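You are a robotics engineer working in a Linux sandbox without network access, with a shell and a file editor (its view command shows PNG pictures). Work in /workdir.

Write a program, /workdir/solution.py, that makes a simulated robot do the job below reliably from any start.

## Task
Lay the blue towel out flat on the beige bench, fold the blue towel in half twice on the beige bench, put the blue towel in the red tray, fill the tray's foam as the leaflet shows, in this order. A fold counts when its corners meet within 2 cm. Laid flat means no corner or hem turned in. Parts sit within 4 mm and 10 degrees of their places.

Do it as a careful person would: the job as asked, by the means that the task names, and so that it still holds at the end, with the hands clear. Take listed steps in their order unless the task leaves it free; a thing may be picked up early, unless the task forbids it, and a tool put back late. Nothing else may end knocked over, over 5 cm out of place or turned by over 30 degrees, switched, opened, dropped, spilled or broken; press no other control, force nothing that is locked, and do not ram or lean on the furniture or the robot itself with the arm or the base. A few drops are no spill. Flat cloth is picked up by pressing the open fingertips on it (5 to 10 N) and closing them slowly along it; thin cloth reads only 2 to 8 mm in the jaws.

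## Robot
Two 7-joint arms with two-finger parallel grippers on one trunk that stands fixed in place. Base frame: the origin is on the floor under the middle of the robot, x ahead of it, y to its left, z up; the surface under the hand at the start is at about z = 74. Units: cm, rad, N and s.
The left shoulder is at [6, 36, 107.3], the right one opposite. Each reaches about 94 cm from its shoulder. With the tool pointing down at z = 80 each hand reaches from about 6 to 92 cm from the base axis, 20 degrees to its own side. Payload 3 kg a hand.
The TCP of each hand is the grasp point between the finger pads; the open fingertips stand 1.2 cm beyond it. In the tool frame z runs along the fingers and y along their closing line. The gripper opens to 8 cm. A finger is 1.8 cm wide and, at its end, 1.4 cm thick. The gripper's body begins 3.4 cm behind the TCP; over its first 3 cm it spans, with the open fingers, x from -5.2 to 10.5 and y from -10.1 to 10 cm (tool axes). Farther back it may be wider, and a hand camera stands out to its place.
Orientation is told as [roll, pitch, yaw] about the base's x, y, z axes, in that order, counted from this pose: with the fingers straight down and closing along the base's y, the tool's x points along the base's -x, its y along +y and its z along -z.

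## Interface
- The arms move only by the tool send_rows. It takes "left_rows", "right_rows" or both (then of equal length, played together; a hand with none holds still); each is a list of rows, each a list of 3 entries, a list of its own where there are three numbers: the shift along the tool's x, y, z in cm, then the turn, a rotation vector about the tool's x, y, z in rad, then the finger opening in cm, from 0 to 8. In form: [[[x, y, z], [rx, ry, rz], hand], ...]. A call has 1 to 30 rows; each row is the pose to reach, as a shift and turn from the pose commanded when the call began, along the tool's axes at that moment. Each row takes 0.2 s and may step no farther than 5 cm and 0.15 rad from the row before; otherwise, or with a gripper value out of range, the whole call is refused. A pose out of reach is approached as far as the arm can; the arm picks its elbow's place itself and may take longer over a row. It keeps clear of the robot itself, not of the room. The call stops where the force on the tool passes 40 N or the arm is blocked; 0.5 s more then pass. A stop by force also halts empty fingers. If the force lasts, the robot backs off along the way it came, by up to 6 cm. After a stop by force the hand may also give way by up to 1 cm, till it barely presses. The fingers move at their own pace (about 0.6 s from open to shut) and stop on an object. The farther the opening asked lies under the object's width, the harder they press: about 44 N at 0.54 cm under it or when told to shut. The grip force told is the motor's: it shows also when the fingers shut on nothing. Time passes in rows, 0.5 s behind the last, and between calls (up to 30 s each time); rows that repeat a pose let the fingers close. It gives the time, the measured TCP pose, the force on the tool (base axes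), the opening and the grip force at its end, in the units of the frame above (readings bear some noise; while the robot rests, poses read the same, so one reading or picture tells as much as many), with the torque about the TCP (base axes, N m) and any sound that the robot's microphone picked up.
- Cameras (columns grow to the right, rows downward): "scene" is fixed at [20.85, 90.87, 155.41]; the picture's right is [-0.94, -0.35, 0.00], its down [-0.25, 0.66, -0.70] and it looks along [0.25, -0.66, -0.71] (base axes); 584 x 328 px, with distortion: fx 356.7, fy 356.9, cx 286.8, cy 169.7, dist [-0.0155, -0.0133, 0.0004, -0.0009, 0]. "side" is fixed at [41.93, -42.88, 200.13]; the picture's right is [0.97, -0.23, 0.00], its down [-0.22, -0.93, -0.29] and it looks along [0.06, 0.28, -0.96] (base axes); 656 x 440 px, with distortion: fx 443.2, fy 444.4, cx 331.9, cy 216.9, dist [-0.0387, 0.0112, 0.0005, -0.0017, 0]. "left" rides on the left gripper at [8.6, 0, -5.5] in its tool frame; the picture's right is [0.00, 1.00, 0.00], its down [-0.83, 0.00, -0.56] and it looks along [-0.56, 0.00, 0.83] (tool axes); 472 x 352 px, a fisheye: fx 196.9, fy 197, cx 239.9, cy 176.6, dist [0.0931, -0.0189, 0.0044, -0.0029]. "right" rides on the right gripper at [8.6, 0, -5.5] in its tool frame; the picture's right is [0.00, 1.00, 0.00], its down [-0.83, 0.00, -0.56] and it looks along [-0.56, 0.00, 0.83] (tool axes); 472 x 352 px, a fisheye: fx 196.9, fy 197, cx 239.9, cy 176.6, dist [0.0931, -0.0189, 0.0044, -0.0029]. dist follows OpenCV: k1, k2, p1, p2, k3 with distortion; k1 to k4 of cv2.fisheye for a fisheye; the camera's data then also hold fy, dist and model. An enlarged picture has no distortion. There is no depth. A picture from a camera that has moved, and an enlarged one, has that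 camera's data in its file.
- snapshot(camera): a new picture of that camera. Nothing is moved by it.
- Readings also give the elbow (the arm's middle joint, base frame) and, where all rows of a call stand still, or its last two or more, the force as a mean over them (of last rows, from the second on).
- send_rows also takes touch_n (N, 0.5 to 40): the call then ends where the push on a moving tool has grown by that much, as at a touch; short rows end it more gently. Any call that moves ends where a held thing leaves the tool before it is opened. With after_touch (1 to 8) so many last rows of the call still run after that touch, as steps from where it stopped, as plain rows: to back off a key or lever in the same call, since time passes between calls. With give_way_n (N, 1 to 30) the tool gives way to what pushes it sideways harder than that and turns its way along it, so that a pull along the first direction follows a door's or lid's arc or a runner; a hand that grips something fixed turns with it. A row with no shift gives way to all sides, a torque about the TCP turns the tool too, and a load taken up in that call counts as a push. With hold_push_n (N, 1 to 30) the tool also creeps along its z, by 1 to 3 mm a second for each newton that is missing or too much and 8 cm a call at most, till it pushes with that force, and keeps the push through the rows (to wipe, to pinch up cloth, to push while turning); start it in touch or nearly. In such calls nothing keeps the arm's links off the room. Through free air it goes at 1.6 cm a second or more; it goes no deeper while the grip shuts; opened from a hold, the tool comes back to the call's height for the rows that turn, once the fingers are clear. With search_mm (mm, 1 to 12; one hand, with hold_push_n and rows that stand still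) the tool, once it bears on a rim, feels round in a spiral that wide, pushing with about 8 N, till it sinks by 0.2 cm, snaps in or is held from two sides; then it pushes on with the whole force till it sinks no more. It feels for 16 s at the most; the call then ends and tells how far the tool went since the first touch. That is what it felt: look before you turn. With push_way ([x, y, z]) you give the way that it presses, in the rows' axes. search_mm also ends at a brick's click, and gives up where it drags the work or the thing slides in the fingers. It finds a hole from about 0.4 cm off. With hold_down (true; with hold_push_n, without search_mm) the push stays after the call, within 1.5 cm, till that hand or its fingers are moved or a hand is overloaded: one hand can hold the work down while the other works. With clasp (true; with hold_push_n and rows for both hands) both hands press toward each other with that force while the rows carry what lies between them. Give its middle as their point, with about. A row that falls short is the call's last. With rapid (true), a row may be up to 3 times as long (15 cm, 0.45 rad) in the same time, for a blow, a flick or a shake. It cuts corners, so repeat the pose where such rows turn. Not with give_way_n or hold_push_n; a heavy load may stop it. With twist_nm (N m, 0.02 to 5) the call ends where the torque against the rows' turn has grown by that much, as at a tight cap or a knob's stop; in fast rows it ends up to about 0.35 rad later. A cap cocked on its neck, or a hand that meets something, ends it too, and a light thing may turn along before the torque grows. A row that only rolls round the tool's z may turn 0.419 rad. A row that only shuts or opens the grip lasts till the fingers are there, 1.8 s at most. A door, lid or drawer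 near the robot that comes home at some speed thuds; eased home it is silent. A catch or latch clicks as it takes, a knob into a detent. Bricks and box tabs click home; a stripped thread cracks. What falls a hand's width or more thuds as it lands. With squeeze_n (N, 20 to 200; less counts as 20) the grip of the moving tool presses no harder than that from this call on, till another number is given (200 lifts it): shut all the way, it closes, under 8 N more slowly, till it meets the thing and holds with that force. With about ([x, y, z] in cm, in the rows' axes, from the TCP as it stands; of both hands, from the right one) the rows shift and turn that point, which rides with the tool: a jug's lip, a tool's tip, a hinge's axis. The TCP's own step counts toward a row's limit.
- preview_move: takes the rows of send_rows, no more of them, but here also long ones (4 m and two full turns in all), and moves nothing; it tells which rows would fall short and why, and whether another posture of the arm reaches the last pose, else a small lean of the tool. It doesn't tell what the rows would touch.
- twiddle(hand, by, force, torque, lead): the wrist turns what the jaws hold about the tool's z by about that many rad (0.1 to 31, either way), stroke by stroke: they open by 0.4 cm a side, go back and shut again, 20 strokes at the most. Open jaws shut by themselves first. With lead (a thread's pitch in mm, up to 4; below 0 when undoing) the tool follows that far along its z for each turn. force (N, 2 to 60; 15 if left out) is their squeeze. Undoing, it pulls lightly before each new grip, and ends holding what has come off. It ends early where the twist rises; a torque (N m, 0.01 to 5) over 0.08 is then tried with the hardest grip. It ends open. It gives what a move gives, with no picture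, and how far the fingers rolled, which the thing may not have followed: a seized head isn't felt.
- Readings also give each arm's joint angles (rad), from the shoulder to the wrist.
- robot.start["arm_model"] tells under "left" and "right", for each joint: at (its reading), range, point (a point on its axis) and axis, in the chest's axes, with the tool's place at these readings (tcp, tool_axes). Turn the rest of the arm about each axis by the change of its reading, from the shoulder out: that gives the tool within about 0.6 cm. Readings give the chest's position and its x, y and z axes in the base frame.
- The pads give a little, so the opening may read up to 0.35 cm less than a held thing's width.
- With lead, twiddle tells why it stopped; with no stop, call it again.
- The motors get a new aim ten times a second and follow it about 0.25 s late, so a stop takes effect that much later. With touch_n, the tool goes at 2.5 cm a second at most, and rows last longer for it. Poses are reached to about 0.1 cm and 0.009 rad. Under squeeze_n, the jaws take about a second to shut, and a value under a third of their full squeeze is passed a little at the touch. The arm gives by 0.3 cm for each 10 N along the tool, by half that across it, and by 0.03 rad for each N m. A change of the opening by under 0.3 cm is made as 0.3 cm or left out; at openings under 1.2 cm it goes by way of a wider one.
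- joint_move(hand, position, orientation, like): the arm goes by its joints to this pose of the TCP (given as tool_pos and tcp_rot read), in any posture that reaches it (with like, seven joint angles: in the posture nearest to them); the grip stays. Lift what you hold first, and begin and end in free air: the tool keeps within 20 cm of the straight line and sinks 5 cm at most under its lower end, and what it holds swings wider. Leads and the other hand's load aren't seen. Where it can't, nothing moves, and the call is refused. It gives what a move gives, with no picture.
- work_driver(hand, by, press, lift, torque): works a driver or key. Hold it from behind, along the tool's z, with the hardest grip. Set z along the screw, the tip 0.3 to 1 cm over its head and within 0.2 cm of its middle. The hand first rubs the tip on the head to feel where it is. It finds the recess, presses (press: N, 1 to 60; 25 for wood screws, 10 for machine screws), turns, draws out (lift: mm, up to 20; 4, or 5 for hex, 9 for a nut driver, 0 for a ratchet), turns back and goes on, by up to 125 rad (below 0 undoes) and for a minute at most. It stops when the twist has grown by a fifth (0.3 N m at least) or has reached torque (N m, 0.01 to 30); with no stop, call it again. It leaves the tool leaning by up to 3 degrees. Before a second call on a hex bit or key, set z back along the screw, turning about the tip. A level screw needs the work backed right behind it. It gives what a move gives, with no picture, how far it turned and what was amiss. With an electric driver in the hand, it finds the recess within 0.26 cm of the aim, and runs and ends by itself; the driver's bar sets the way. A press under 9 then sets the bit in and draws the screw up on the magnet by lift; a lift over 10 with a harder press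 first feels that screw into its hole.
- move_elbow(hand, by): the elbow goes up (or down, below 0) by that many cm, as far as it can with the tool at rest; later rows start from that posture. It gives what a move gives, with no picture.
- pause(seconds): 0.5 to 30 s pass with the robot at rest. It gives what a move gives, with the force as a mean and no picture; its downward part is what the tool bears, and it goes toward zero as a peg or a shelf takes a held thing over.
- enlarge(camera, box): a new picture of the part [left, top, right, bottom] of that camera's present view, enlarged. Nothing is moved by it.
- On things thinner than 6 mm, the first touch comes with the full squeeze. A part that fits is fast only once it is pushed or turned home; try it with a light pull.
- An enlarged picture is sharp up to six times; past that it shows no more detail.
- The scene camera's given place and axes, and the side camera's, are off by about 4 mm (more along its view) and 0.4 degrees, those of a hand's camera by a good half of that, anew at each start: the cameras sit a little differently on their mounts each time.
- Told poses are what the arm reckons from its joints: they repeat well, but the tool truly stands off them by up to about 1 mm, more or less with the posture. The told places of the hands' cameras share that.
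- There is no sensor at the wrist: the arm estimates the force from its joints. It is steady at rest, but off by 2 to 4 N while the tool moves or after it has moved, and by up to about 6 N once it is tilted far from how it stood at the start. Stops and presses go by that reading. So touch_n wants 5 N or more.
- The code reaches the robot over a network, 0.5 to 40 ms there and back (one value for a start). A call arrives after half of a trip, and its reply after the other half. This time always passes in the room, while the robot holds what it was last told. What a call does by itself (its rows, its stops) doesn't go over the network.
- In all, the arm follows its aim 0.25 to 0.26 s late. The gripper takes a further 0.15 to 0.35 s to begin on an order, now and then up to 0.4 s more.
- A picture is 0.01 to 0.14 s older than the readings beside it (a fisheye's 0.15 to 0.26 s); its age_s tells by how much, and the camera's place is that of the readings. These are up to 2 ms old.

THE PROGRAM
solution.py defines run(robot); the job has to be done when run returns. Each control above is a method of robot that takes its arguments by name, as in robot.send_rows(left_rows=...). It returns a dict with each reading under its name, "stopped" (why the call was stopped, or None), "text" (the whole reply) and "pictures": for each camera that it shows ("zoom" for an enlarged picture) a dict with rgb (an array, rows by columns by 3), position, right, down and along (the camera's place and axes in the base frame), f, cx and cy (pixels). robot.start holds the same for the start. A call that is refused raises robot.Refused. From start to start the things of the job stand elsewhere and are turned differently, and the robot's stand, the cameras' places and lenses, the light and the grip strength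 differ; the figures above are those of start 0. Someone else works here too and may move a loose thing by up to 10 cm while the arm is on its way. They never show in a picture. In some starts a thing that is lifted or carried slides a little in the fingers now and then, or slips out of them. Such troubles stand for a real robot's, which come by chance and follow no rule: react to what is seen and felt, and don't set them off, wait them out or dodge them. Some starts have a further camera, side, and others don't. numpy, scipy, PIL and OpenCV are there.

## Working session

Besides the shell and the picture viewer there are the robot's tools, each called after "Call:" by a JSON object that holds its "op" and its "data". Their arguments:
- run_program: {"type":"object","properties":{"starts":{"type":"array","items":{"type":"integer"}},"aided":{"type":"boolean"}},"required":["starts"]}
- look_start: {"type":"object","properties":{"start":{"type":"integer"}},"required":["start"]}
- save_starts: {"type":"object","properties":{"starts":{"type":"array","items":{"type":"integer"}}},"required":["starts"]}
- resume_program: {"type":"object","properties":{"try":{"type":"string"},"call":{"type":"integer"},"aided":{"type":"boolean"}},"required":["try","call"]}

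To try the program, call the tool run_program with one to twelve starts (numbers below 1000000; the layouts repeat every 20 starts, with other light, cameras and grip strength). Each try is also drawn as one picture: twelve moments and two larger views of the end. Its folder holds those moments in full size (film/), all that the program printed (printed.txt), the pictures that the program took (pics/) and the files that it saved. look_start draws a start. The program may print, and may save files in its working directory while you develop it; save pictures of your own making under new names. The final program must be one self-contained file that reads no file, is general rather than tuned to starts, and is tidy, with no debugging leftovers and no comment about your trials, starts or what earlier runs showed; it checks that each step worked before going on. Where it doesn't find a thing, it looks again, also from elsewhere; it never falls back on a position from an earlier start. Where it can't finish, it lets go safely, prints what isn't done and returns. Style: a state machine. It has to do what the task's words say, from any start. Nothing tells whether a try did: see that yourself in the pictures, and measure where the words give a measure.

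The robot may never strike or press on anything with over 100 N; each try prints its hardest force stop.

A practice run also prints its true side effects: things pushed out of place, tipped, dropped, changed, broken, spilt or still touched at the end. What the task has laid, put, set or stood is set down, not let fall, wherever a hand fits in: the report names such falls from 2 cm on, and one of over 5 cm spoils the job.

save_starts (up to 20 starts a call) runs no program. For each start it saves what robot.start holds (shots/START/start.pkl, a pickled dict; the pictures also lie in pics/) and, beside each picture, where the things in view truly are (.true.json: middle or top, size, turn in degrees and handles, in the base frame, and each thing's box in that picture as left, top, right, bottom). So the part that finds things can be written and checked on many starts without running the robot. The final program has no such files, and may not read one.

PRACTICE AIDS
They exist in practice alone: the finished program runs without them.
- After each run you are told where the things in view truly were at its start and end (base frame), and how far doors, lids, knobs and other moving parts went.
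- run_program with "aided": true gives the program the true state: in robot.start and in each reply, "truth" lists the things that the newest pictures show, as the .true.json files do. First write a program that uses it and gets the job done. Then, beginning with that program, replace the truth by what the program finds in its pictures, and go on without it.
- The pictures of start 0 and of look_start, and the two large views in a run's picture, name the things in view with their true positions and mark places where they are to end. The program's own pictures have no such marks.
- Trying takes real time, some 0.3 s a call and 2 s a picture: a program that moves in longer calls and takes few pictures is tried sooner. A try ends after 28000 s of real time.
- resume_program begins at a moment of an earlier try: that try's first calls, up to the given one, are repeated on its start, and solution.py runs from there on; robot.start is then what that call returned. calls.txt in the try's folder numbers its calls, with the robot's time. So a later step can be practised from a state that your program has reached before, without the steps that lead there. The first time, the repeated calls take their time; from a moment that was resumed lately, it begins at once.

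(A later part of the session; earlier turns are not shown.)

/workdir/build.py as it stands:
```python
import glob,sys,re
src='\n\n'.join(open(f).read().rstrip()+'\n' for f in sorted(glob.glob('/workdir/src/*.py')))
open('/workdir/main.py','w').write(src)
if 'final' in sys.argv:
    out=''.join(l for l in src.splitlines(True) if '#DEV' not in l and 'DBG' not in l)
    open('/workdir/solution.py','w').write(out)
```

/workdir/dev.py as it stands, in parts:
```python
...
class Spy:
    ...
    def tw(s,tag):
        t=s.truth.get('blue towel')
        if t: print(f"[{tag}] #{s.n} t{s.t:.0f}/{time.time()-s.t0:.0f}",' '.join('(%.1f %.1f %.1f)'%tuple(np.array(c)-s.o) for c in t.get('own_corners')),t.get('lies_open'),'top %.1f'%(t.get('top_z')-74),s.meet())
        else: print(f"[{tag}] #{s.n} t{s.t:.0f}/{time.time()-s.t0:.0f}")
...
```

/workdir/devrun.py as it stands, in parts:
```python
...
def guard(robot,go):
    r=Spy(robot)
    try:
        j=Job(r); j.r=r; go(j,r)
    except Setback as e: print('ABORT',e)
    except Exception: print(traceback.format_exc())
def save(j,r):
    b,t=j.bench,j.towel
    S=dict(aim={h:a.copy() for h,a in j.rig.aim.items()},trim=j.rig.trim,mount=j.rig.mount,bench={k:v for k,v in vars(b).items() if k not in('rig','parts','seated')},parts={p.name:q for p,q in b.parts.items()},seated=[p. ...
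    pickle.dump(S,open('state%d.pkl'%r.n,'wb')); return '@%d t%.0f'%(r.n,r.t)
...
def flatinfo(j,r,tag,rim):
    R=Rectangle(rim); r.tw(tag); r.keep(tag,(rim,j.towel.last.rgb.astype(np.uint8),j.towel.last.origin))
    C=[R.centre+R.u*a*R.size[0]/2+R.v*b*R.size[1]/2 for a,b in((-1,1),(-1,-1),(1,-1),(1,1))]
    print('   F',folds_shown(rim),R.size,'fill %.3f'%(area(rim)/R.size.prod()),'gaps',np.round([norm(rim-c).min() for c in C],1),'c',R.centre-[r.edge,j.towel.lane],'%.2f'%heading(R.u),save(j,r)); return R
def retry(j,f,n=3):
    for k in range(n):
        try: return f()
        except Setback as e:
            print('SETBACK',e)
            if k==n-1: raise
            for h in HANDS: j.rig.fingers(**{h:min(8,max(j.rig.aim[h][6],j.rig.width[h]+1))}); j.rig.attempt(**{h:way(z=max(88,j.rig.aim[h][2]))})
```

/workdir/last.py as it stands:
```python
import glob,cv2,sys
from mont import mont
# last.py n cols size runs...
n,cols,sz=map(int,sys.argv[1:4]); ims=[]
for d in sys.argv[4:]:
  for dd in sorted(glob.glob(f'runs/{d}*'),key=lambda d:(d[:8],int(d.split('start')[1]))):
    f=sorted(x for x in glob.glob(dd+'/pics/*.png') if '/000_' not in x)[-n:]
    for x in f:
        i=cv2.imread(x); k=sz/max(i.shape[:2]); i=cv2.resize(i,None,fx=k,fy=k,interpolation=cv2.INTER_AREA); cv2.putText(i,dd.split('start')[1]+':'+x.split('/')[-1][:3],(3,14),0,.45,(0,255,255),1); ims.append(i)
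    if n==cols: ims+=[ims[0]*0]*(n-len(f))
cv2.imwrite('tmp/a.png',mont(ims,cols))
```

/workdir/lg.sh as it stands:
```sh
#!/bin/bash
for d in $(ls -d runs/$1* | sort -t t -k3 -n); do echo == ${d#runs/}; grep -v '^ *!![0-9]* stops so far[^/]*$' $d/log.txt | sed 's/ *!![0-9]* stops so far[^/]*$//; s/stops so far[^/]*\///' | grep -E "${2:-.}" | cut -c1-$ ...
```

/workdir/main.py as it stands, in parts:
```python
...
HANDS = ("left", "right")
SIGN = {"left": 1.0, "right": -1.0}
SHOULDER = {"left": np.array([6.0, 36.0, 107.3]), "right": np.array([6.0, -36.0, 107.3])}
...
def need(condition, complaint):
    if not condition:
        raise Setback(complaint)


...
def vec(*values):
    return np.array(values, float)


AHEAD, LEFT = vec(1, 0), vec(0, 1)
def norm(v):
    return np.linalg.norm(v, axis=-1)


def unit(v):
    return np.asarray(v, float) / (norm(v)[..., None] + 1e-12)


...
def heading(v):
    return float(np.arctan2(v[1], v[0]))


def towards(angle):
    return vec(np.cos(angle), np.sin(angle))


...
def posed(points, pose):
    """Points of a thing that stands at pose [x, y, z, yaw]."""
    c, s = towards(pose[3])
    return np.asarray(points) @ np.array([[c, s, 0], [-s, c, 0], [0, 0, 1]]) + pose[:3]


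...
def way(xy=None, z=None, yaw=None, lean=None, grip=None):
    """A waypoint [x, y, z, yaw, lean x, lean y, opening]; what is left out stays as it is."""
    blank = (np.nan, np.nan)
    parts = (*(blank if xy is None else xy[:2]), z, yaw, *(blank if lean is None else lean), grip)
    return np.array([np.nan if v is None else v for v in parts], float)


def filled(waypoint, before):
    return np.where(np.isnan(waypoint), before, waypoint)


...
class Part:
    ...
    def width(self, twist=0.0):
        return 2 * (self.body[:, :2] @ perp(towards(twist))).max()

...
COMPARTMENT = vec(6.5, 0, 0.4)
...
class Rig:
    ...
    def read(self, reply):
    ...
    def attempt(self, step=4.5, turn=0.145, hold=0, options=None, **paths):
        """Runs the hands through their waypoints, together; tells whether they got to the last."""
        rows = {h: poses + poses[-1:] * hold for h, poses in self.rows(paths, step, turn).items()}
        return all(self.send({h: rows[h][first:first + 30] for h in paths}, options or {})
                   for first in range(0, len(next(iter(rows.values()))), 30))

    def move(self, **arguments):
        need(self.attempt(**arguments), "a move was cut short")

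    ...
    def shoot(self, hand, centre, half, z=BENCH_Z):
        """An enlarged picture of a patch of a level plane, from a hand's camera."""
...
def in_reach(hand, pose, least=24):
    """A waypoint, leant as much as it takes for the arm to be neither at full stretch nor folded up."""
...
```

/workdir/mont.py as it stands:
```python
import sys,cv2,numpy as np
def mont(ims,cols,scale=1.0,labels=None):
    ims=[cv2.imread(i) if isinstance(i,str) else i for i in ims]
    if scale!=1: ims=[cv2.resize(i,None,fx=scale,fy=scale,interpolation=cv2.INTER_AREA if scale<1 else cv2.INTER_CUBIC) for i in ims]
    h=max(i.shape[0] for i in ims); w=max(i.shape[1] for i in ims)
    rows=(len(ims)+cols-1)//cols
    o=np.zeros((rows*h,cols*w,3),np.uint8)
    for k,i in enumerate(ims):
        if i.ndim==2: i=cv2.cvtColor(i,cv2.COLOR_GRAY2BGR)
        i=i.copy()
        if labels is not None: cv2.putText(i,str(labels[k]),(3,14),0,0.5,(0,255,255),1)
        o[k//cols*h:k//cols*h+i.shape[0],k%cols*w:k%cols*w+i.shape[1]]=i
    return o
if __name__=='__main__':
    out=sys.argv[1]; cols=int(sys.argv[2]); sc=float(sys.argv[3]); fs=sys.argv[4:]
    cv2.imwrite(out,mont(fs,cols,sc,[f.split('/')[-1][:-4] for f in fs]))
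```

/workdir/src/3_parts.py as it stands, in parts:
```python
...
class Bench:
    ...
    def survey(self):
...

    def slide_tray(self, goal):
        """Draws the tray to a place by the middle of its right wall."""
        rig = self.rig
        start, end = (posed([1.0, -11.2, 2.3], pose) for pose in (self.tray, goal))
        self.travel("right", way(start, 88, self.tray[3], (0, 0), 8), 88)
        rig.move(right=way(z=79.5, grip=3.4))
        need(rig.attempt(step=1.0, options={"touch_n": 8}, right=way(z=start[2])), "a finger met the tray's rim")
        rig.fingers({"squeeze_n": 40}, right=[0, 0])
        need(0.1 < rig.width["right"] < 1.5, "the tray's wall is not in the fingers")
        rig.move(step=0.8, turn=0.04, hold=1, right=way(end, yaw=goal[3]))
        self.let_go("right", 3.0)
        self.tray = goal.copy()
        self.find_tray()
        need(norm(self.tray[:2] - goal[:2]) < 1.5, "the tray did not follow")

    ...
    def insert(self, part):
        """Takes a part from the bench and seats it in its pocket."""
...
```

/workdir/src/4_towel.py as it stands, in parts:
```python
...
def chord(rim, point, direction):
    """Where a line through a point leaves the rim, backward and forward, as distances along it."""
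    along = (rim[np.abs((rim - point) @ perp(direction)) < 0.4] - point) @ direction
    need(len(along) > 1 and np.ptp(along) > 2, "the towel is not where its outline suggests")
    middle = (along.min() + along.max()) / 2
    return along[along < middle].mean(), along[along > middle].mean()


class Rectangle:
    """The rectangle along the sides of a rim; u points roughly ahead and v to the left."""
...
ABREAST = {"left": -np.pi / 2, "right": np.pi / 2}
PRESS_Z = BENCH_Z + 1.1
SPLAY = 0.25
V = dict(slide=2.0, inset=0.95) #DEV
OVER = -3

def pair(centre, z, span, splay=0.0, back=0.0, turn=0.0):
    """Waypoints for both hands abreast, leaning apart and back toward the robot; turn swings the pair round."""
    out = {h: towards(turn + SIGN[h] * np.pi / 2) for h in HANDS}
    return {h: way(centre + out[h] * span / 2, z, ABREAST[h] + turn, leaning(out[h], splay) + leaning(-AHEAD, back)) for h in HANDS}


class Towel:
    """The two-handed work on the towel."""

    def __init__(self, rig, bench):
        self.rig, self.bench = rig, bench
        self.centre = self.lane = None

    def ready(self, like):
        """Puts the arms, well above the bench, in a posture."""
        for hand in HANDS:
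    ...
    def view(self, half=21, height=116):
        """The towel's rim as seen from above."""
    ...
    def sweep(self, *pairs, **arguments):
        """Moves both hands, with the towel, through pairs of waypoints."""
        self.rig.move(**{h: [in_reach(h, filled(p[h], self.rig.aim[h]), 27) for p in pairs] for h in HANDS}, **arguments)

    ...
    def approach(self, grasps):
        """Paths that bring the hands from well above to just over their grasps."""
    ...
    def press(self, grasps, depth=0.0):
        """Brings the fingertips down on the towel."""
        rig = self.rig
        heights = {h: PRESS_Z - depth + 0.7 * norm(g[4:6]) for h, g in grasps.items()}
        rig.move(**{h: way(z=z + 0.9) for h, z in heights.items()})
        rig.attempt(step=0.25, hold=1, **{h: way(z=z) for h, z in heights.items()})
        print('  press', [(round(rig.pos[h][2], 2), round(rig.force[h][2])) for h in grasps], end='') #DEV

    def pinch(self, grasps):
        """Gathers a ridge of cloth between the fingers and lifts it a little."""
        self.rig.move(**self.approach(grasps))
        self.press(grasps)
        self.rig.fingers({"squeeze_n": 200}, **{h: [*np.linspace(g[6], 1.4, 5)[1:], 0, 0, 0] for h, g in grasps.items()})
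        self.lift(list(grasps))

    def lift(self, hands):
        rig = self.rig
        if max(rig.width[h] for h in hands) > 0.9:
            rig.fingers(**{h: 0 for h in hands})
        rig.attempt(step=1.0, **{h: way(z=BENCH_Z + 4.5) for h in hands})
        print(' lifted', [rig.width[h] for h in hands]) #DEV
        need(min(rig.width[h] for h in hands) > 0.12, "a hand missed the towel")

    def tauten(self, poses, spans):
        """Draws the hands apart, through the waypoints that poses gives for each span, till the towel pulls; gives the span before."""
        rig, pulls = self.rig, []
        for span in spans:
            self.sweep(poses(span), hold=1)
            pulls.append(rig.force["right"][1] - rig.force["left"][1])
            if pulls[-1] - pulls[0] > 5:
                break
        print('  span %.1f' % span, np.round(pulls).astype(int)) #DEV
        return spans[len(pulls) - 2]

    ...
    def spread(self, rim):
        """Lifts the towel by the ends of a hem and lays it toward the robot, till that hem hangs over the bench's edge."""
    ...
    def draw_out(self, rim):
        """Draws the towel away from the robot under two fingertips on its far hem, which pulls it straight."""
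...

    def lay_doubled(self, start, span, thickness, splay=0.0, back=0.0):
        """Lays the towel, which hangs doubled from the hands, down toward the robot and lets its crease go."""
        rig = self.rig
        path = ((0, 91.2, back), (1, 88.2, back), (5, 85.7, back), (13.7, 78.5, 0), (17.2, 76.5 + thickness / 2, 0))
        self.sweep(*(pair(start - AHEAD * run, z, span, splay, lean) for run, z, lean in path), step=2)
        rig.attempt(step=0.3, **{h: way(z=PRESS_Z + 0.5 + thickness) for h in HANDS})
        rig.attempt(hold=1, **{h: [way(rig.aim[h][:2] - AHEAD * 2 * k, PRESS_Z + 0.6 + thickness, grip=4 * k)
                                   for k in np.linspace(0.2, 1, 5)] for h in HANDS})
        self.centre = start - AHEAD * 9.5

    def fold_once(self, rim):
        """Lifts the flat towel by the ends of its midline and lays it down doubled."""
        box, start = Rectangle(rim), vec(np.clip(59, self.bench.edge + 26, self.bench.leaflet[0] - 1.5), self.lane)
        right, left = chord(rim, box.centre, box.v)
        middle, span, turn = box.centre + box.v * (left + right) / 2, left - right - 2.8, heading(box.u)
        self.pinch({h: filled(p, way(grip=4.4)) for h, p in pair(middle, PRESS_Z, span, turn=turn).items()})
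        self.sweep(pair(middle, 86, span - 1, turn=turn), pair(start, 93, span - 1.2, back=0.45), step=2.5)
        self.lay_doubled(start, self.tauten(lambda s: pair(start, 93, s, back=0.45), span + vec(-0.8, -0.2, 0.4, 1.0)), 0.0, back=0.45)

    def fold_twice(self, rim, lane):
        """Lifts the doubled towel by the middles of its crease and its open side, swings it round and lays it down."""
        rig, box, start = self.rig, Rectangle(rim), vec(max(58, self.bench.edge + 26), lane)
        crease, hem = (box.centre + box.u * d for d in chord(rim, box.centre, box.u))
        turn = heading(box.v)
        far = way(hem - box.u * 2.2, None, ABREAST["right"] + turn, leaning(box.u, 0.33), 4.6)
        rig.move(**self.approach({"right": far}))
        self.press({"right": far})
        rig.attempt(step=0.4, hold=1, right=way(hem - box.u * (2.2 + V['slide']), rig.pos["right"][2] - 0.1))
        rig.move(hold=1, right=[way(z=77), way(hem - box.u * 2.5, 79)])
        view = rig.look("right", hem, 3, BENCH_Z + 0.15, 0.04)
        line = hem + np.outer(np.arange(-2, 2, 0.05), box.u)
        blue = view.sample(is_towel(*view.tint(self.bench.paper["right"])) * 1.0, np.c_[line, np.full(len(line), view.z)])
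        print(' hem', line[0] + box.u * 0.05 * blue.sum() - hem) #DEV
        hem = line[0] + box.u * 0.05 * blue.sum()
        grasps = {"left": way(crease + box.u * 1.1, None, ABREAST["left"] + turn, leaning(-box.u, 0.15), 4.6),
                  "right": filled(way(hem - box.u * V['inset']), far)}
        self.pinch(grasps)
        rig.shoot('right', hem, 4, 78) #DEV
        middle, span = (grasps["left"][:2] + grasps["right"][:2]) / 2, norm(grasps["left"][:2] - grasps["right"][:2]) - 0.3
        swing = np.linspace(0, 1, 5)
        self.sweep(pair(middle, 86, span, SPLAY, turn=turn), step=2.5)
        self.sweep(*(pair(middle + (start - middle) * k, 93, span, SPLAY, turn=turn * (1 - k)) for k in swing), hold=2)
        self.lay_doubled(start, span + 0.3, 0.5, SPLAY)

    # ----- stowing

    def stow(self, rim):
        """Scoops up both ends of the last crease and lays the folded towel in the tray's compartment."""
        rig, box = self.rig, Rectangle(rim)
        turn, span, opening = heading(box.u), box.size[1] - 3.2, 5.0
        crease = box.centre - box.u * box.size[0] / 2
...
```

```bash
cd /workdir && cp src/4_towel.py tmp/4_towel_margin.py && python - <<'E'
s=open('src/4_towel.py').read()
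s=s.replace('''V = dict(slide=2.0, inset=0.95) #DEV
''','''V = dict(bite=2.4, tilt=0.05, brush=2.5, land=0.0, peak=1.0) #DEV
''')
s=s.replace('''class Towel:
''','''def tandem(centre, z, span, turn=0.0):
    """Waypoints for the left hand near and the right one far, with their cameras between them."""
    return {h: way(centre - SIGN[h] * towards(turn) * span / 2, z, ABREAST[h] - np.pi / 2 + turn, (0, 0)) for h in HANDS}


class Towel:
''')
s=s.replace('''            pulls.append(rig.force["right"][1] - rig.force["left"][1])''','''            pulls.append((rig.force["right"] - rig.force["left"]) @ unit(rig.pos["left"] - rig.pos["right"]))''')
a=s.index('    def lay_doubled')
s=s[:a]+'''    def fold_once(self, rim):
        """Lifts the flat towel by the ends of its midline and lays it down doubled, moving to the right."""
        rig, box = self.rig, Rectangle(rim)
        near, far = chord(rim, box.centre, box.u)
        middle, span, turn = box.centre + box.u * (near + far) / 2, far - near - 2.8, heading(box.u)
        self.centre = vec(self.bench.edge + 19.5, self.strip_lane())
        start = self.centre + LEFT * 11
        self.pinch({h: in_reach(h, filled(p, way(grip=4.4)), 27) for h, p in tandem(middle, PRESS_Z, span, turn).items()})
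        self.sweep(tandem(middle, 86, span - 1, turn), tandem(start, 93, span - 1.2), step=2.5)
        span = self.tauten(lambda s: tandem(start, 93, s), span + vec(-0.8, -0.2, 0.4, 1.0))
        path = ((0, 91.2), (1, 88.2), (5, 85.7), (13.7, 78.5), (17.2, 76.6))
        self.sweep(*(tandem(start - LEFT * run, z, span) for run, z in path), step=2)
        self.lay_down(-LEFT, 0.0, 4.0, 0.0)

    def strip_lane(self):
        return self.bench.berth()[1] + 11.5 + 12.3

    def lay_down(self, forward, thickness, opening, brush):
        """Lowers the held cloth and opens the leading fingers; the trailing ones may brush over it after them."""
        rig = self.rig
        low = {h: PRESS_Z + 0.55 + thickness + 0.7 * norm(rig.aim[h][4:6]) for h in HANDS}
        rig.attempt(step=0.3, **{h: way(z=low[h]) for h in HANDS})
        rig.attempt(hold=1, **{h: [way(rig.aim[h][:2] + forward * gap / 2, grip=gap) for gap in np.linspace(0.2, 1, 5) * opening] for h in HANDS})
        if brush:
            if V.get('pics'): rig.shoot('left', rig.aim['left'], 5, 75) #DEV
            rig.attempt(step=0.6, **{h: way(rig.aim[h][:2] + forward * brush) for h in HANDS})

    def scoop(self, rim, bite, inset):
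        """Pushes the near end of the folded towel, every layer of it, against two fingers set on it; gives their middle."""
        rig, box = self.rig, Rectangle(rim)
        opening, grasps = bite + 1.0, {}
        for hand, pose in pair(box.centre, PRESS_Z, box.size[1] - 2 * inset, SPLAY, V['tilt'], heading(box.u)).items():
            end = pose[:2] + box.u * chord(rim, pose[:2], box.u)[0]
            grasps[hand] = filled(way(end + box.u * (bite - opening / 2), grip=opening), pose)
        rig.move(**self.approach(grasps))
        self.press(grasps, -0.15)
        rig.attempt(options={"squeeze_n": 200}, **{h: [way(g[:2] + box.u * (opening - max(gap, 0.6)) / 2, rig.pos[h][2] - 0.1, grip=gap)
                                                       for gap in (*np.linspace(opening, 1.4, 5)[1:], 0, 0, 0)] for h, g in grasps.items()})
        return (rig.aim["left"][:2] + rig.aim["right"][:2]) / 2

    def fold_twice(self, rim):
        """Carries the near end of the doubled towel over onto its far end."""
        rig, box, bite = self.rig, Rectangle(rim), V['bite']
        span, turn = box.size[1] - 3.2, heading(box.u)
        start = self.scoop(rim, bite, 1.6)
        radius = (box.size[0] - 2 * bite + V['land']) / 2

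        def over(run, rise):
            return pair(start + box.u * radius * run, PRESS_Z + radius * rise * V['peak'], span, SPLAY, turn=turn)

        self.sweep(over(0.1, 0.25), step=1.0)
        print(' scooped', [rig.width[h] for h in HANDS]) #DEV
        if V.get('pics'): rig.shoot('left', rig.aim['left'], 5, 77) #DEV
        need(min(rig.width.values()) > 0.3, "a hand missed a layer of the towel")
        self.sweep(over(0.5, 0.64), over(1.0, 0.95), over(1.3, 0.86), over(1.6, 0.62), over(1.9, 0.27), over(2, 0.15), step=1.5)
        self.lay_down(box.u, 0.4, 2.6, V['brush'])
        self.centre = box.centre + box.u * 8.3

    # ----- stowing

    def stow(self, rim):
        """Scoops up both ends of the last crease and lays the folded towel in the tray's compartment."""
        rig, box = self.rig, Rectangle(rim)
        turn, span = heading(box.u), box.size[1] - 3.2
        crease = self.scoop(rim, 3.6, 1.6)
        self.lift(HANDS)
        self.sweep(pair(crease + box.u * 6, 88, span, SPLAY, turn=turn), pair(crease + box.u * 10, 94, span, SPLAY, turn=turn), step=2.5)
        goal, turn = posed(COMPARTMENT, self.bench.tray)[:2], self.bench.tray[3]
        self.sweep(pair(goal + towards(turn) * 6, 94, span, SPLAY, turn=turn), hold=3)
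        path = ((6, 89), (5, 86.5), (2, 84), (-3.5, 79), (-4.5, 77.3))
        self.sweep(*(pair(goal + towards(turn) * ahead, z, span, SPLAY, turn=turn) for ahead, z in path), step=1.5)
        self.lay_down(-towards(turn), 0.9, 3.6, 0.0)
        self.centre = goal
'''
open('src/4_towel.py','w').write(s)
s=open('src/3_parts.py').read()
s=s.replace('''    def slide_tray(self, goal):''','''    def berth(self):
        """The place, as near to the right as may be, at which the left hand reaches the tray's compartment."""
        pose = self.home - vec(0, 7, 0, 0)
        while norm(posed(COMPARTMENT + vec(6, 6.7, 0), pose)[:2] - SHOULDER["left"][:2]) > 86:
            pose[:2] += -0.5 * AHEAD if pose[0] > self.home[0] - 7 else 0.5 * LEFT
        return pose

    def slide_tray(self, goal):''')
open('src/3_parts.py','w').write(s)
E
python build.py; cat > solution.py <<'E'
import sys
sys.path.insert(0,'/workdir')
from devrun import *
def run(robot): guard(robot,go)
def go(j,r):
    main.V['pics']=1
    j.survey(); retry(j,j.clear); retry(j,j.make_room); t=j.towel
    rim=t.view(); r.tw('heap'); print(save(j,r)); t.spread(rim); rim=t.view(); flatinfo(j,r,'laid',rim); t.draw_out(rim); rim=t.view(); flatinfo(j,r,'flat',rim)
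    t.fold_once(rim); rim=t.view(); flatinfo(j,r,'fold1',rim)
    t.fold_twice(rim); rim=t.view(13,105); flatinfo(j,r,'fold2',rim)
E
```

```text
(no output)
```

Call:
{"op": "run_program", "data": {"starts": [153,151,158,144], "aided": true}}

```text
start 153: the program ran to its end; ended at 137 s after 78 calls; force stops 0; side effects: shift towel is still touched; picture: runs/049_start153/film.png
truly, at the start (base frame, cm): blue towel middle [61.5, -11.7, 75.9], its own corners [[65.2, -10.1, 74.1], [70.9, -15.6, 75.6], [65.6, -23.0, 75.1], [52.7, -3.4, 74.1]], 31% lying open; beige bench top [59.7, -7.0, 74.0], turned -90.0 degrees; red tray top [63.0, -39.0, 74.4], turned -90.0 degrees; grease tin middle [50.2, 22.5, 75.8], turned 7.0 degrees; oil bottle middle [42.0, 32.1, 78.3], turned -12.0 degrees; threadlock bottle middle [61.6, 21.7, 77.5], turned 20.0 degrees; bit case middle [49.5, 34.5, 76.1], turned -66.0 degrees; earplug case middle [62.0, 33.5, 76.0], turned 24.0 degrees; air coupling middle [41.5, 38.9, 76.1], turned 105.0 degrees; leaflet middle [75.8, 31.4, 88.3], turned -94.0 degrees; red tray middle [56.5, -39.0, 75.5], turned -90.0 degrees
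truly, at the end (base frame, cm): blue towel middle [55.5, -11.7, 74.5], its own corners [[72.2, -4.0, 74.3], [72.0, -4.2, 74.1], [38.4, -5.2, 74.3], [41.8, -3.8, 78.7]], 49% lying open; beige bench top [59.7, -7.0, 74.0], turned -90.0 degrees; red tray top [63.0, -46.4, 74.4], turned -90.0 degrees; grease tin middle [50.2, 22.5, 75.8], turned 7.0 degrees; oil bottle middle [42.0, 32.1, 78.3], turned -12.0 degrees; threadlock bottle middle [61.6, 21.7, 77.5], turned 20.0 degrees; bit case middle [49.5, 34.5, 76.1], turned -66.0 degrees; earplug case middle [62.0, 33.5, 76.0], turned 24.0 degrees; air coupling middle [41.5, 38.9, 76.1], turned 105.0 degrees; red tray middle [56.5, -46.3, 75.5], turned -90.0 degrees

start 151: the program ran to its end; ended at 123 s after 68 calls; force stops 1, the hardest at 40 N; side effects: none; picture: runs/049_start151/film.png
truly, at the start (base frame, cm): blue towel middle [54.0, -8.9, 76.1], its own corners [[58.1, -9.2, 74.1], [62.0, -15.4, 75.5], [52.7, -20.8, 74.1], [46.8, 2.0, 74.1]], 31% lying open; beige bench top [54.7, -7.0, 74.0], turned -90.0 degrees; red tray top [58.0, -39.0, 74.4], turned -90.0 degrees; grease tin middle [57.8, 27.8, 75.8], turned -38.0 degrees; oil bottle middle [34.1, 21.8, 78.3], turned 126.0 degrees; threadlock bottle middle [33.4, 8.6, 77.5], turned -24.0 degrees; bit case middle [34.2, 37.1, 76.1], turned -61.0 degrees; earplug case middle [43.2, 28.3, 76.0], turned -23.0 degrees; air coupling middle [44.8, 21.2, 76.1], turned 3.0 degrees; leaflet middle [71.4, 31.5, 88.3], turned -90.0 degrees; red tray middle [51.5, -39.0, 75.5], turned -90.0 degrees
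truly, at the end (base frame, cm): blue towel middle [49.0, -15.4, 74.1], its own corners [[65.5, 1.6, 74.3], [66.0, -31.6, 74.1], [32.3, -32.4, 74.1], [32.3, 0.8, 74.4]], 100% lying open; beige bench top [54.7, -7.0, 74.0], turned -90.0 degrees; red tray top [58.1, -46.1, 74.4], turned -90.0 degrees; grease tin middle [57.8, 27.8, 75.8], turned -38.0 degrees; oil bottle middle [34.1, 21.8, 78.3], turned 126.0 degrees; threadlock bottle middle [55.0, 17.7, 77.5], turned -30.0 degrees; bit case middle [34.2, 37.1, 76.1], turned -61.0 degrees; earplug case middle [43.2, 28.3, 76.0], turned -23.0 degrees; air coupling middle [44.8, 21.2, 76.1], turned 3.0 degrees; red tray middle [51.6, -46.1, 75.5], turned -90.0 degrees

start 158: the program ran to its end; ended at 209 s after 112 calls; force stops 0; side effects: shift towel is still touched; picture: runs/049_start158/film.png
truly, at the start (base frame, cm): blue towel middle [56.2, 10.2, 75.9], its own corners [[58.0, 13.7, 74.1], [65.6, 10.5, 74.1], [64.9, 1.8, 75.0], [44.5, 12.8, 74.1]], 31% lying open; beige bench top [49.8, 13.0, 74.0], turned -90.0 degrees; red tray top [53.0, -19.0, 74.4], turned -90.0 degrees; grease tin middle [40.0, 40.3, 75.8], turned -160.0 degrees; oil bottle middle [32.1, 32.5, 78.3], turned -145.0 degrees; threadlock bottle middle [41.5, 29.6, 77.5], turned -128.0 degrees; bit case middle [37.6, 50.3, 76.1], turned 25.0 degrees; earplug case middle [47.3, 24.5, 76.0], turned 139.0 degrees; air coupling middle [55.1, 56.3, 76.1], turned -89.0 degrees; leaflet middle [66.9, 47.7, 88.3], turned -91.0 degrees; red tray middle [46.5, -19.0, 75.5], turned -90.0 degrees
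truly, at the end (base frame, cm): blue towel middle [44.2, -0.8, 74.5], its own corners [[58.9, 9.4, 74.1], [61.4, 6.3, 74.1], [28.2, 5.7, 74.2], [31.5, 4.6, 76.8]], 49% lying open; beige bench top [49.8, 13.0, 74.0], turned -90.0 degrees; red tray top [53.0, -25.8, 74.4], turned -90.0 degrees; grease tin middle [40.0, 40.3, 75.8], turned -160.0 degrees; oil bottle middle [34.1, 63.0, 78.3], turned -166.0 degrees; threadlock bottle middle [50.3, 38.1, 77.5], turned -122.0 degrees; bit case middle [37.6, 50.3, 76.1], turned 25.0 degrees; earplug case middle [48.0, 47.8, 76.0], turned -1.0 degrees; air coupling middle [55.1, 56.3, 76.1], turned -89.0 degrees; red tray middle [46.5, -25.7, 75.5], turned -90.0 degrees

start 144: the program ran to its end; ended at 160 s after 100 calls; force stops 0; side effects: shift towel is still touched; picture: runs/049_start144/film.png
truly, at the start (base frame, cm): blue towel middle [71.4, 5.6, 76.0], its own corners [[73.8, 6.3, 74.1], [79.7, -1.6, 75.3], [75.1, -6.2, 75.9], [62.4, 13.8, 77.1]], 29% lying open; beige bench top [69.7, 3.0, 74.0], turned -90.0 degrees; red tray top [73.0, -29.0, 74.4], turned -90.0 degrees; grease tin middle [65.1, 15.6, 75.8], turned -90.0 degrees; oil bottle middle [50.9, 31.8, 78.3], turned -137.0 degrees; threadlock bottle middle [57.0, 46.1, 77.5], turned 121.0 degrees; bit case middle [68.8, 24.3, 76.1], turned -10.0 degrees; earplug case middle [69.6, 30.0, 76.0], turned -17.0 degrees; air coupling middle [62.7, 37.2, 76.1], turned 115.0 degrees; leaflet middle [86.0, 40.6, 88.3], turned -89.0 degrees; red tray middle [66.5, -29.0, 75.5], turned -90.0 degrees
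truly, at the end (base frame, cm): blue towel middle [64.5, -4.6, 74.6], its own corners [[79.8, 12.7, 74.8], [81.8, -19.6, 74.1], [48.0, -19.9, 74.1], [47.0, 8.6, 74.1]], 92% lying open; beige bench top [69.7, 3.0, 74.0], turned -90.0 degrees; red tray top [73.1, -35.9, 74.4], turned -90.0 degrees; grease tin middle [72.3, 39.9, 75.8], turned -5.0 degrees; oil bottle middle [50.9, 31.8, 78.3], turned -137.0 degrees; threadlock bottle middle [57.0, 46.1, 77.5], turned 121.0 degrees; bit case middle [60.2, 25.4, 76.1], turned -10.0 degrees; earplug case middle [69.6, 30.0, 76.0], turned -17.0 degrees; air coupling middle [62.7, 37.2, 76.1], turned 115.0 degrees; red tray middle [66.6, -35.9, 75.5], turned -90.0 degrees
```

```bash
cd /workdir; ./lg.sh 049 | cut -c1-220; python last.py 3 6 300 049_start153 049_start158 049_start144
```

```text
== 049_start144
take l bit 0.0 [69.  24.5 77.2 -0.2  0.   0. ] 0.0 SETBACK the bit case is not in the fingers
take l gre 0.3 [65.3 15.2 78.  -1.5  0.   0. ] -1.0 set -0.01 4.79
take l gre 1.1 [66.3 19.1 76.7 -1.5  0.   0. ] 0.0 set -0.06 4.81
[heap] #68 t93/152 (27.8 23.8 0.1) (33.8 15.9 1.3) (29.1 11.3 1.9) (17.9 33.0 0.1) 0.3 top 5.5 
@68 t93
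  hem 3.8 [array([18.8, 18. ,  1.3, -2. ,  0.2, -0.1]), array([28.3,  0.6,  1.1,  1.4, -0. ,  0. ])]
  press [(75.52, 6), (75.37, 6)] lifted [0.25, 0.19]
  span 29.0 [-1  0  0 -1  0  0  7]
[laid] #88 t129/307 (26.0 30.2 0.6) (27.8 -3.2 0.1) (-3.0 -5.4 -3.4) (-1.6 27.3 -5.3) 0.87 top 0.7 
   F None [28.5  32.73] fill 1.003 gaps [0.9 0.6 0.4 0.3] c [12.88  0.2 ] 0.05 @88 t129
  press [(75.4, 7), (75.4, 4)] drawn [array([-2.9,  0.8,  7. ]), array([-3.1, -0.3,  4.8])] -14.5
[flat] #95 t143/346 (35.5 29.4 0.6) (36.0 -4.0 0.1) (2.2 -4.6 0.1) (2.2 28.7 0.1) 0.99 top 0.6 
   F 0 [33.46 33.1 ] fill 1.002 gaps [0.4 0.  0.3 0. ] c [18.79 -0.18] 0.00 @95 t143
  press [(75.4, 7), (75.5, 8)] lifted [0.25, 0.0]
ABORT a hand missed the towel
== 049_start151
take l thr 2.1 [33.2  8.6 77.8 -0.1  0.   0. ] -0.3 set 0.01 2.2
[heap] #40 t64/102 (27.1 18.3 0.1) (31.0 12.1 1.5) (21.8 6.7 0.1) (15.8 29.5 0.1) 0.31 top 5.7 
@40 t64
  hem 3.3 [array([17.7, 15.2,  1.1, -2.3,  0. , -0. ]), array([22. , -3.1,  1.1,  1.2, -0. ,  0. ])]
  press [(75.37, 6), (75.36, 10)]  !!45 stopped in row 5 (right hand):  limit at 40 N
 lifted [0.29, 0.28]
  span 29.0 [ 2  0  2  1  2  7 11]
[laid] #60 t104/253 (21.6 32.2 0.9) (26.4 -0.6 0.1) (-1.2 -4.8 -5.3) (-1.6 26.8 -9.3) 0.8 top 0.9 
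   F None [25.58 32.6 ] fill 1.000 gaps [2.  0.2 0.2 0.4] c [11.84  1.96] 0.13 @60 t104
  press [(75.4, 5), (75.39, 18)] drawn [array([-2.6,  1.2,  3.2]), array([-5.6,  0.4,  8.3])] -14.5
[flat] #67 t119/294 (34.5 29.1 0.3) (35.0 -4.1 0.1) (1.3 -4.9 0.1) (1.3 28.3 0.4) 1.0 top 0.5 
   F 0 [33.18 32.96] fill 0.999 gaps [0.5 0.2 0.5 0.1] c [18.22 -0.13] 0.00 @67 t119
  !!68 left hand: row 11 (row 11: the arm would meet the other arm; short by 1.1 cm and 0.052 rad)
ABORT a move was cut short
== 049_start153
[heap] #31 t43/73 (29.2 17.4 0.1) (35.0 11.9 1.6) (29.6 4.5 1.1) (16.8 24.1 0.1) 0.31 top 5.8 
@31 t43
  hem 3.6 [array([16.6, 10.4,  1.1, -1.8,  0. , -0. ]), array([28.3, -6.1,  1.1,  1.5, -0. ,  0. ])]
  press [(75.34, 7), (75.4, 9)] lifted [0.26, 0.26]
  span 27.0 [ 1  1  0  2 13]
[laid] #49 t76/196 (25.6 31.0 0.6) (27.6 -2.4 0.1) (-2.8 -4.6 -3.8) (-1.4 27.7 -5.5) 0.86 top 0.8 
   F None [28.16 32.6 ] fill 1.000 gaps [1.  0.5 0.4 0.4] c [12.76  1.48] 0.05 @49 t76
  press [(75.38, 6), (75.4, 8)] drawn [array([-5.2,  1.3,  6.5]), array([-3.1,  0.1,  6. ])] -14.5
[flat] #56 t90/235 (35.3 28.9 0.6) (36.0 -4.3 0.1) (2.1 -5.0 0.1) (2.1 28.3 0.1) 1.0 top 0.7 
   F 0 [33.36 33.03] fill 1.001 gaps [0.5 0.1 0.3 0.1] c [18.72  0.15] 0.00 @56 t90
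  press [(75.38, 9), (75.42, 8)] lifted [0.26, 0.24]
  span 31.5 [ 0  1  4 10]
[fold1] #72 t128/375 (36.5 23.2 0.2) (36.0 23.3 0.1) (2.3 23.6 0.6) (2.8 23.8 0.5) 0.5 top 1.8 meet 0.5
   F 1 [33.86 16.25] fill 0.994 gaps [0.1 0.2 0.4 1.1] c [19.34  3.77] 0.02 @72 t128
  press [(75.56, 6), (75.53, 4)] scooped [0.2, 0.27]
ABORT a hand missed a layer of the towel
== 049_start158
take l oil 1.1 [32.  32.2 78.3  1.3 -0.7  0.2] 0.8 set 1.60 2.6
take l thr 3.2 [41.2 29.6 77.8 -0.1  0.   0. ] 0.0 set 0.07 2.19
take l ear 1.9 [47.  24.4 77.   0.8 -0.   0. ] -1.6 set 0.13 2.56
[heap] #62 t107/180 (32.0 21.2 0.1) (39.6 18.0 0.1) (39.0 9.3 1.0) (18.5 20.3 0.1) 0.31 top 5.6 
@62 t107
  hem 3.4 [array([19.8,  6.1,  1.1, -1.4,  0. ,  0. ]), array([37.6, -2.3,  1.1,  2. , -0. , -0. ])]
  press [(75.3, 8), (75.37, 8)] lifted [0.25, 0.17]
  span 29.0 [ 3  4  2  3  1  1 11]
[laid] #82 t148/356 (24.6 33.0 0.3) (27.1 -0.2 0.1) (-2.3 -2.9 -4.8) (-0.9 30.0 -6.3) 0.84 top 0.6 
   F None [26.86 32.43] fill 1.001 gaps [1.1 0.3 0.2 0.2] c [12.21  2.71] 0.08 @82 t148
  press [(75.39, 7), (75.41, 6)] drawn [array([-1.6, -0.5,  5.9]), array([-5.1,  1.8,  5.4])] -14.5
[flat] #89 t164/397 (35.0 29.2 0.6) (35.5 -4.0 0.1) (1.7 -4.6 0.1) (1.7 29.0 0.1) 1.0 top 0.6 
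   F 0 [33.02 32.64] fill 1.000 gaps [0.3 0.1 0.2 0.2] c [18.44 -0.14] 0.01 @89 t164
  press [(75.38, 14), (75.39, 8)]  !!93 stopped in row 2 (left hand): the held thing left the tool
 lifted [0.29, 0.25]
  span 31.2 [1 1 3 9]
[fold1] #106 t200/515 (35.4 13.9 0.3) (35.5 13.9 0.1) (1.7 13.8 0.1) (1.9 13.8 0.3) 0.52 top 1.4 meet 0.2
   F 1 [33.2  16.45] fill 0.999 gaps [0.5 0.1 0.  0.5] c [18.75 -6.9 ] 0.00 @106 t200
  press [(75.56, 5), (75.56, 9)] scooped [0.17, 0.25]
ABORT a hand missed a layer of the towel
```

View /workdir/tmp/a.png

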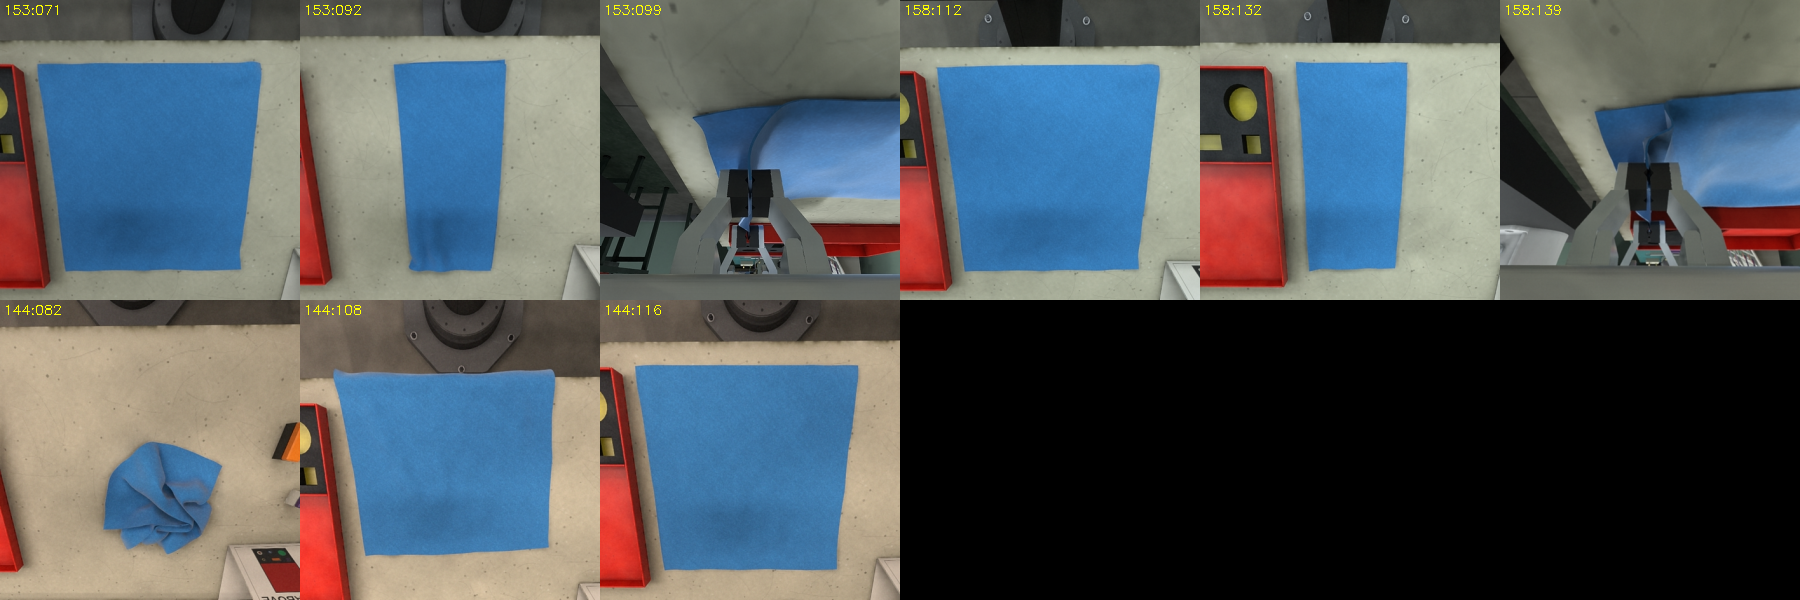

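```bash
cd /workdir && for r in 042_start158 043_start153 044_start151 045_start153 046_start153; do echo "#### $r"; sed -n '5,40p' runs/$r/solution.py | cut -c1-260 | head -24; cat runs/$r/log.txt | cut -c1-160 | tail -8; done
```

```text
#### 042_start158
def go(j,r):
    t=j.towel; n={158:100,153:69,144:105,151:82,159:95}[r.no]; restore(j,'041',n)
    main.V.update(variant([dict(slide=2.0,inset=.95)]))
    rim=t.view()
    if r.no==158: t.fold_once(rim); rim=t.view(); flatinfo(j,r,'fold1',rim)
    t.fold_twice(rim,t.lane+(0 if r.no==158 else 8)); rim=t.view(13,105); flatinfo(j,r,'fold2',rim)
  press [(75.36, 10), (75.41, 5)] lifted [0.23, 0.25]
  span 30.5 [4 4 4 8]
[fold1] #19 t213/127 (29.2 29.2 1.2) (29.2 -4.4 0.3) (29.1 -4.6 0.2) (29.2 29.1 1.0) 0.51 top 1.2 meet 0.2
   F 1 [16.5  33.03] fill 1.003 gaps [0.1 0.1 0.3 0.3] c [21.23  0.  ] -0.00 @19 t213
  press [(75.68, 10)] hem [ 0.2 -0. ]
  press [(75.5, 11), (75.61, 8)] lifted [0.19, 0.49]
[fold2] #39 t257/339 (29.6 5.4 1.3) (24.3 5.9 0.1) (28.9 4.7 0.6) (29.5 5.0 1.4) 0.26 top 2.6 MEET 5.3
   F 2 [16.7  16.29] fill 0.995 gaps [1.2 0.2 0.2 0.4] c [21.22  0.29] 0.03 @39 t257
#### 043_start153
def go(j,r):
    t=j.towel; n={158:100,153:69,144:105,151:82,159:95}[r.no]; restore(j,'041',n)
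    main.V.update(variant([dict(slide=2.0,inset=.95)]))
    rim=t.view()
    if r.no==158: t.fold_once(rim); rim=t.view(); flatinfo(j,r,'fold1',rim)
    t.fold_twice(rim,t.lane+(0 if r.no==158 else 8)); rim=t.view(13,105); flatinfo(j,r,'fold2',rim)
variant 1 {'slide': 2.0, 'inset': 0.95}
  press [(75.7, 11)] hem [ 0.05 -0.  ]
  press [(75.5, 8), (75.61, 8)] lifted [0.21, 0.2]
[fold2] #23 t171/131 (25.1 15.4 0.2) (21.1 11.9 0.1) (18.8 16.8 0.1) (21.4 22.7 0.1) 0.28 top 3.8 meet 5.5
   F None [17.87 18.22] fill 0.971 gaps [2.7 0.2 2.6 0.9] c [15.62  9.53] 0.04 @23 t171
#### 044_start151
def go(j,r):
    t=j.towel; n={158:100,153:69,144:105,151:82,159:95}[r.no]; restore(j,'041',n)
    main.V.update(variant([dict(slide=2.0,inset=.95)]))
    rim=t.view()
    if r.no==158: t.fold_once(rim); rim=t.view(); flatinfo(j,r,'fold1',rim)
    t.fold_twice(rim,t.lane+(0 if r.no==158 else 8)); rim=t.view(13,105); flatinfo(j,r,'fold2',rim)
variant 2 {'slide': 2.0, 'inset': 0.95}
  press [(75.69, 11)] hem [-2.    0.03]
  press [(75.54, 8), (75.69, 9)] lifted [0.22, 0.23]
[fold2] #23 t197/233 (24.5 12.5 0.1) (22.9 13.0 0.1) (17.8 21.8 0.1) (23.3 24.0 0.1) 0.28 top 4.2 meet 6.0
   F 2 [16.99 17.77] fill 1.013 gaps [3.  0.1 0.9 0.2] c [16.83  9.16] -0.03 @23 t197
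#### 045_start153
def go(j,r):
    t=j.towel; rig=j.rig; n={158:100,153:69,144:105,151:82,159:95}[r.no]; restore(j,'041',n)
    V=variant([dict(g=3.4,tw=0),dict(g=3.4,tw=1.57),dict(g=4.4,tw=0)])
    v=rig.look('right',t.centre,21,74.2); rim=evened(v.patches(is_towel(*v.tint(j.bench.paper['right'])),30)[0])
    box=Rectangle(rim); u=box.u; crease,hem=(box.centre+u*d for d in chord(rim,box.centre,u)); turn=heading(box.v); g=V['g']
    far=way(hem+u*(.5-g/2),None,np.pi/2+heading(u),leaning(u,.05),g)
    rig.move(**t.approach({'right':far})); t.press({'right':far},-.05)
    rig.attempt(options={'squeeze_n':200},right=[way(far[:2]-u*(g-max(q,.4))/2,rig.pos['right'][2]-.08-.025*(g-q),grip=q) for q in (*np.linspace(g,1.4,4)[1:],0,0,0)])
    print(' scoop',rig.width['right'])
    rig.move(right=[way(z=76.2),way(lean=leaning(u,.33),yaw=far[3]+V['tw'])]); rig.shoot('right',hem,5,75); r.tw('scooped')
    for nl in(.15,.25,.33):
        near=way(crease+u*.9,None,-np.pi/2+turn,leaning(-u,nl),4.6)
        P=t.approach({'left':near})
        ok=rig.feasible(left=P['left']+[way(z=75.5)]); print(nl,ok,end=';')
        if ok: break
    else: print('dist',norm(near[:2]-rig.aim['right'][:2])); return
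    rig.move(**P); t.press({'left':near}); rig.fingers(left=[3.8,3,2.2,1.4,0,0,0]); t.lift(HANDS)
    A={h:rig.aim[h].copy() for h in HANDS}; mid=(A['left'][:2]+A['right'][:2])/2; start=vec(max(62,j.bench.edge+32),t.lane)
    def held(c,z,k,d=0):
        R=lambda p:posed([*p,0],vec(0,0,0,-turn*k))[:2]
        return {h:way(c+R((a[:2]-mid)*(1+d/13)),z,a[3]-turn*k,R(a[4:6])) for h,a in A.items()}
    t.sweep(held(mid,86,0,-.3),step=2.5); t.sweep(*(held(mid+(start-mid)*k,93,k,-.3) for k in np.linspace(0,1,5)))
    d=t.tauten(lambda d:held(start,93,1,d),(-.3,.3,.9,1.5,2.1)); r.snapshot(camera='scene'); r.snapshot(camera='left'); r.tw('up')
    t.sweep(*(held(start-AHEAD*x,z,1,d) for x,z in((0,91.5),(1,90),(8,87.3),(11,85.2),(19.5,78.5),(23,76.8))),step=2)
  press [(75.38, 7)] scoop 0.92
[scooped] #7 t134/25 (23.9 27.0 1.3) (24.5 -0.9 0.1) (23.3 -3.4 0.4) (22.9 27.7 1.3) 0.46 top 2.7 meet 2.8
0.15 False;0.25 True;  press [(75.53, 8)] lifted [0.32, 0.3]
  span 0.9 [0 0 6]
[up] #21 t156/147 (36.5 3.2 3.8) (30.0 0.1 7.7) (32.5 3.5 2.1) (35.6 5.3 3.2) 0.11 top 19.4 MEET 7.6
[down] #23 t161/180 (23.8 3.1 1.1) (14.3 -1.5 0.1) (22.4 3.0 0.1) (23.2 3.3 0.8) 0.27 top 2.7 meet 0.9
[fold2] #29 t169/206 (23.6 2.9 1.2) (14.8 -2.2 0.1) (22.4 2.8 0.1) (23.1 3.1 0.8) 0.3 top 3.1 meet 0.8
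   F None [17.39 19.04] fill 0.988 gaps [1.2 0.9 3.4 0.6] c [13.8  -2.27] -0.10 @29 t169
#### 046_start153
def go(j,r):
    t=j.towel; rig=j.rig; n={158:100,153:69,144:105,151:82,159:95}[r.no]; restore(j,'041',n)
    V=variant([dict(g=3.4,tw=0),dict(g=3.4,tw=1.57),dict(g=4.4,tw=0)])
    v=rig.look('right',t.centre,21,74.2); rim=evened(v.patches(is_towel(*v.tint(j.bench.paper['right'])),30)[0])
    box=Rectangle(rim); u=box.u; crease,hem=(box.centre+u*d for d in chord(rim,box.centre,u)); turn=heading(box.v); g=V['g']
    far=way(hem+u*(.5-g/2),None,np.pi/2+heading(u),leaning(u,.05),g)
    rig.move(**t.approach({'right':far})); t.press({'right':far},-.05)
    rig.attempt(options={'squeeze_n':200},right=[way(far[:2]-u*(g-max(q,.4))/2,rig.pos['right'][2]-.08-.025*(g-q),grip=q) for q in (*np.linspace(g,1.4,4)[1:],0,0,0)])
    print(' scoop',rig.width['right'])
    rig.move(right=[way(z=76.2),way(lean=leaning(u,.33),yaw=far[3]+V['tw'])]); rig.shoot('right',hem,5,75); r.tw('scooped')
    for nl in(.15,.25,.33):
        near=way(crease+u*.9,None,-np.pi/2+turn,leaning(-u,nl),4.6)
        P=t.approach({'left':near})
        ok=rig.feasible(left=P['left']+[way(z=75.5)]); print(nl,ok,end=';')
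        if ok: break
    else: print('dist',norm(near[:2]-rig.aim['right'][:2])); return
    rig.move(**P); t.press({'left':near}); rig.fingers(left=[3.8,3,2.2,1.4,0,0,0]); t.lift(HANDS)
    A={h:rig.aim[h].copy() for h in HANDS}; mid=(A['left'][:2]+A['right'][:2])/2; start=vec(max(62,j.bench.edge+32),t.lane)
    def held(c,z,k,d=0):
        R=lambda p:posed([*p,0],vec(0,0,0,-turn*k))[:2]
        return {h:way(c+R((a[:2]-mid)*(1+d/13)),z,a[3]-turn*k,R(a[4:6])) for h,a in A.items()}
    t.sweep(held(mid,86,0,-.3),step=2.5); t.sweep(*(held(mid+(start-mid)*k,93,k,-.3) for k in np.linspace(0,1,5)))
    d=t.tauten(lambda d:held(start,93,1,d),(-.3,.3,.9,1.5,2.1)); r.snapshot(camera='scene'); r.snapshot(camera='left'); r.tw('up')
    t.sweep(*(held(start-AHEAD*x,z,1,d) for x,z in((0,91.5),(1,90),(8,87.3),(11,85.2),(19.5,78.5),(23,76.8))),step=2)
variant 1 {'g': 3.4, 'tw': 1.57}
  press [(75.37, 8)] scoop 0.65
[scooped] #7 t136/51 (23.1 23.0 1.0) (27.1 1.2 0.1) (24.1 -2.9 0.7) (23.1 25.6 1.6) 0.4 top 3.5 meet 5.1
0.15 False;0.25 True;  press [(75.41, 4)] lifted [0.0, 0.29]
ABORT a hand missed the towel
```

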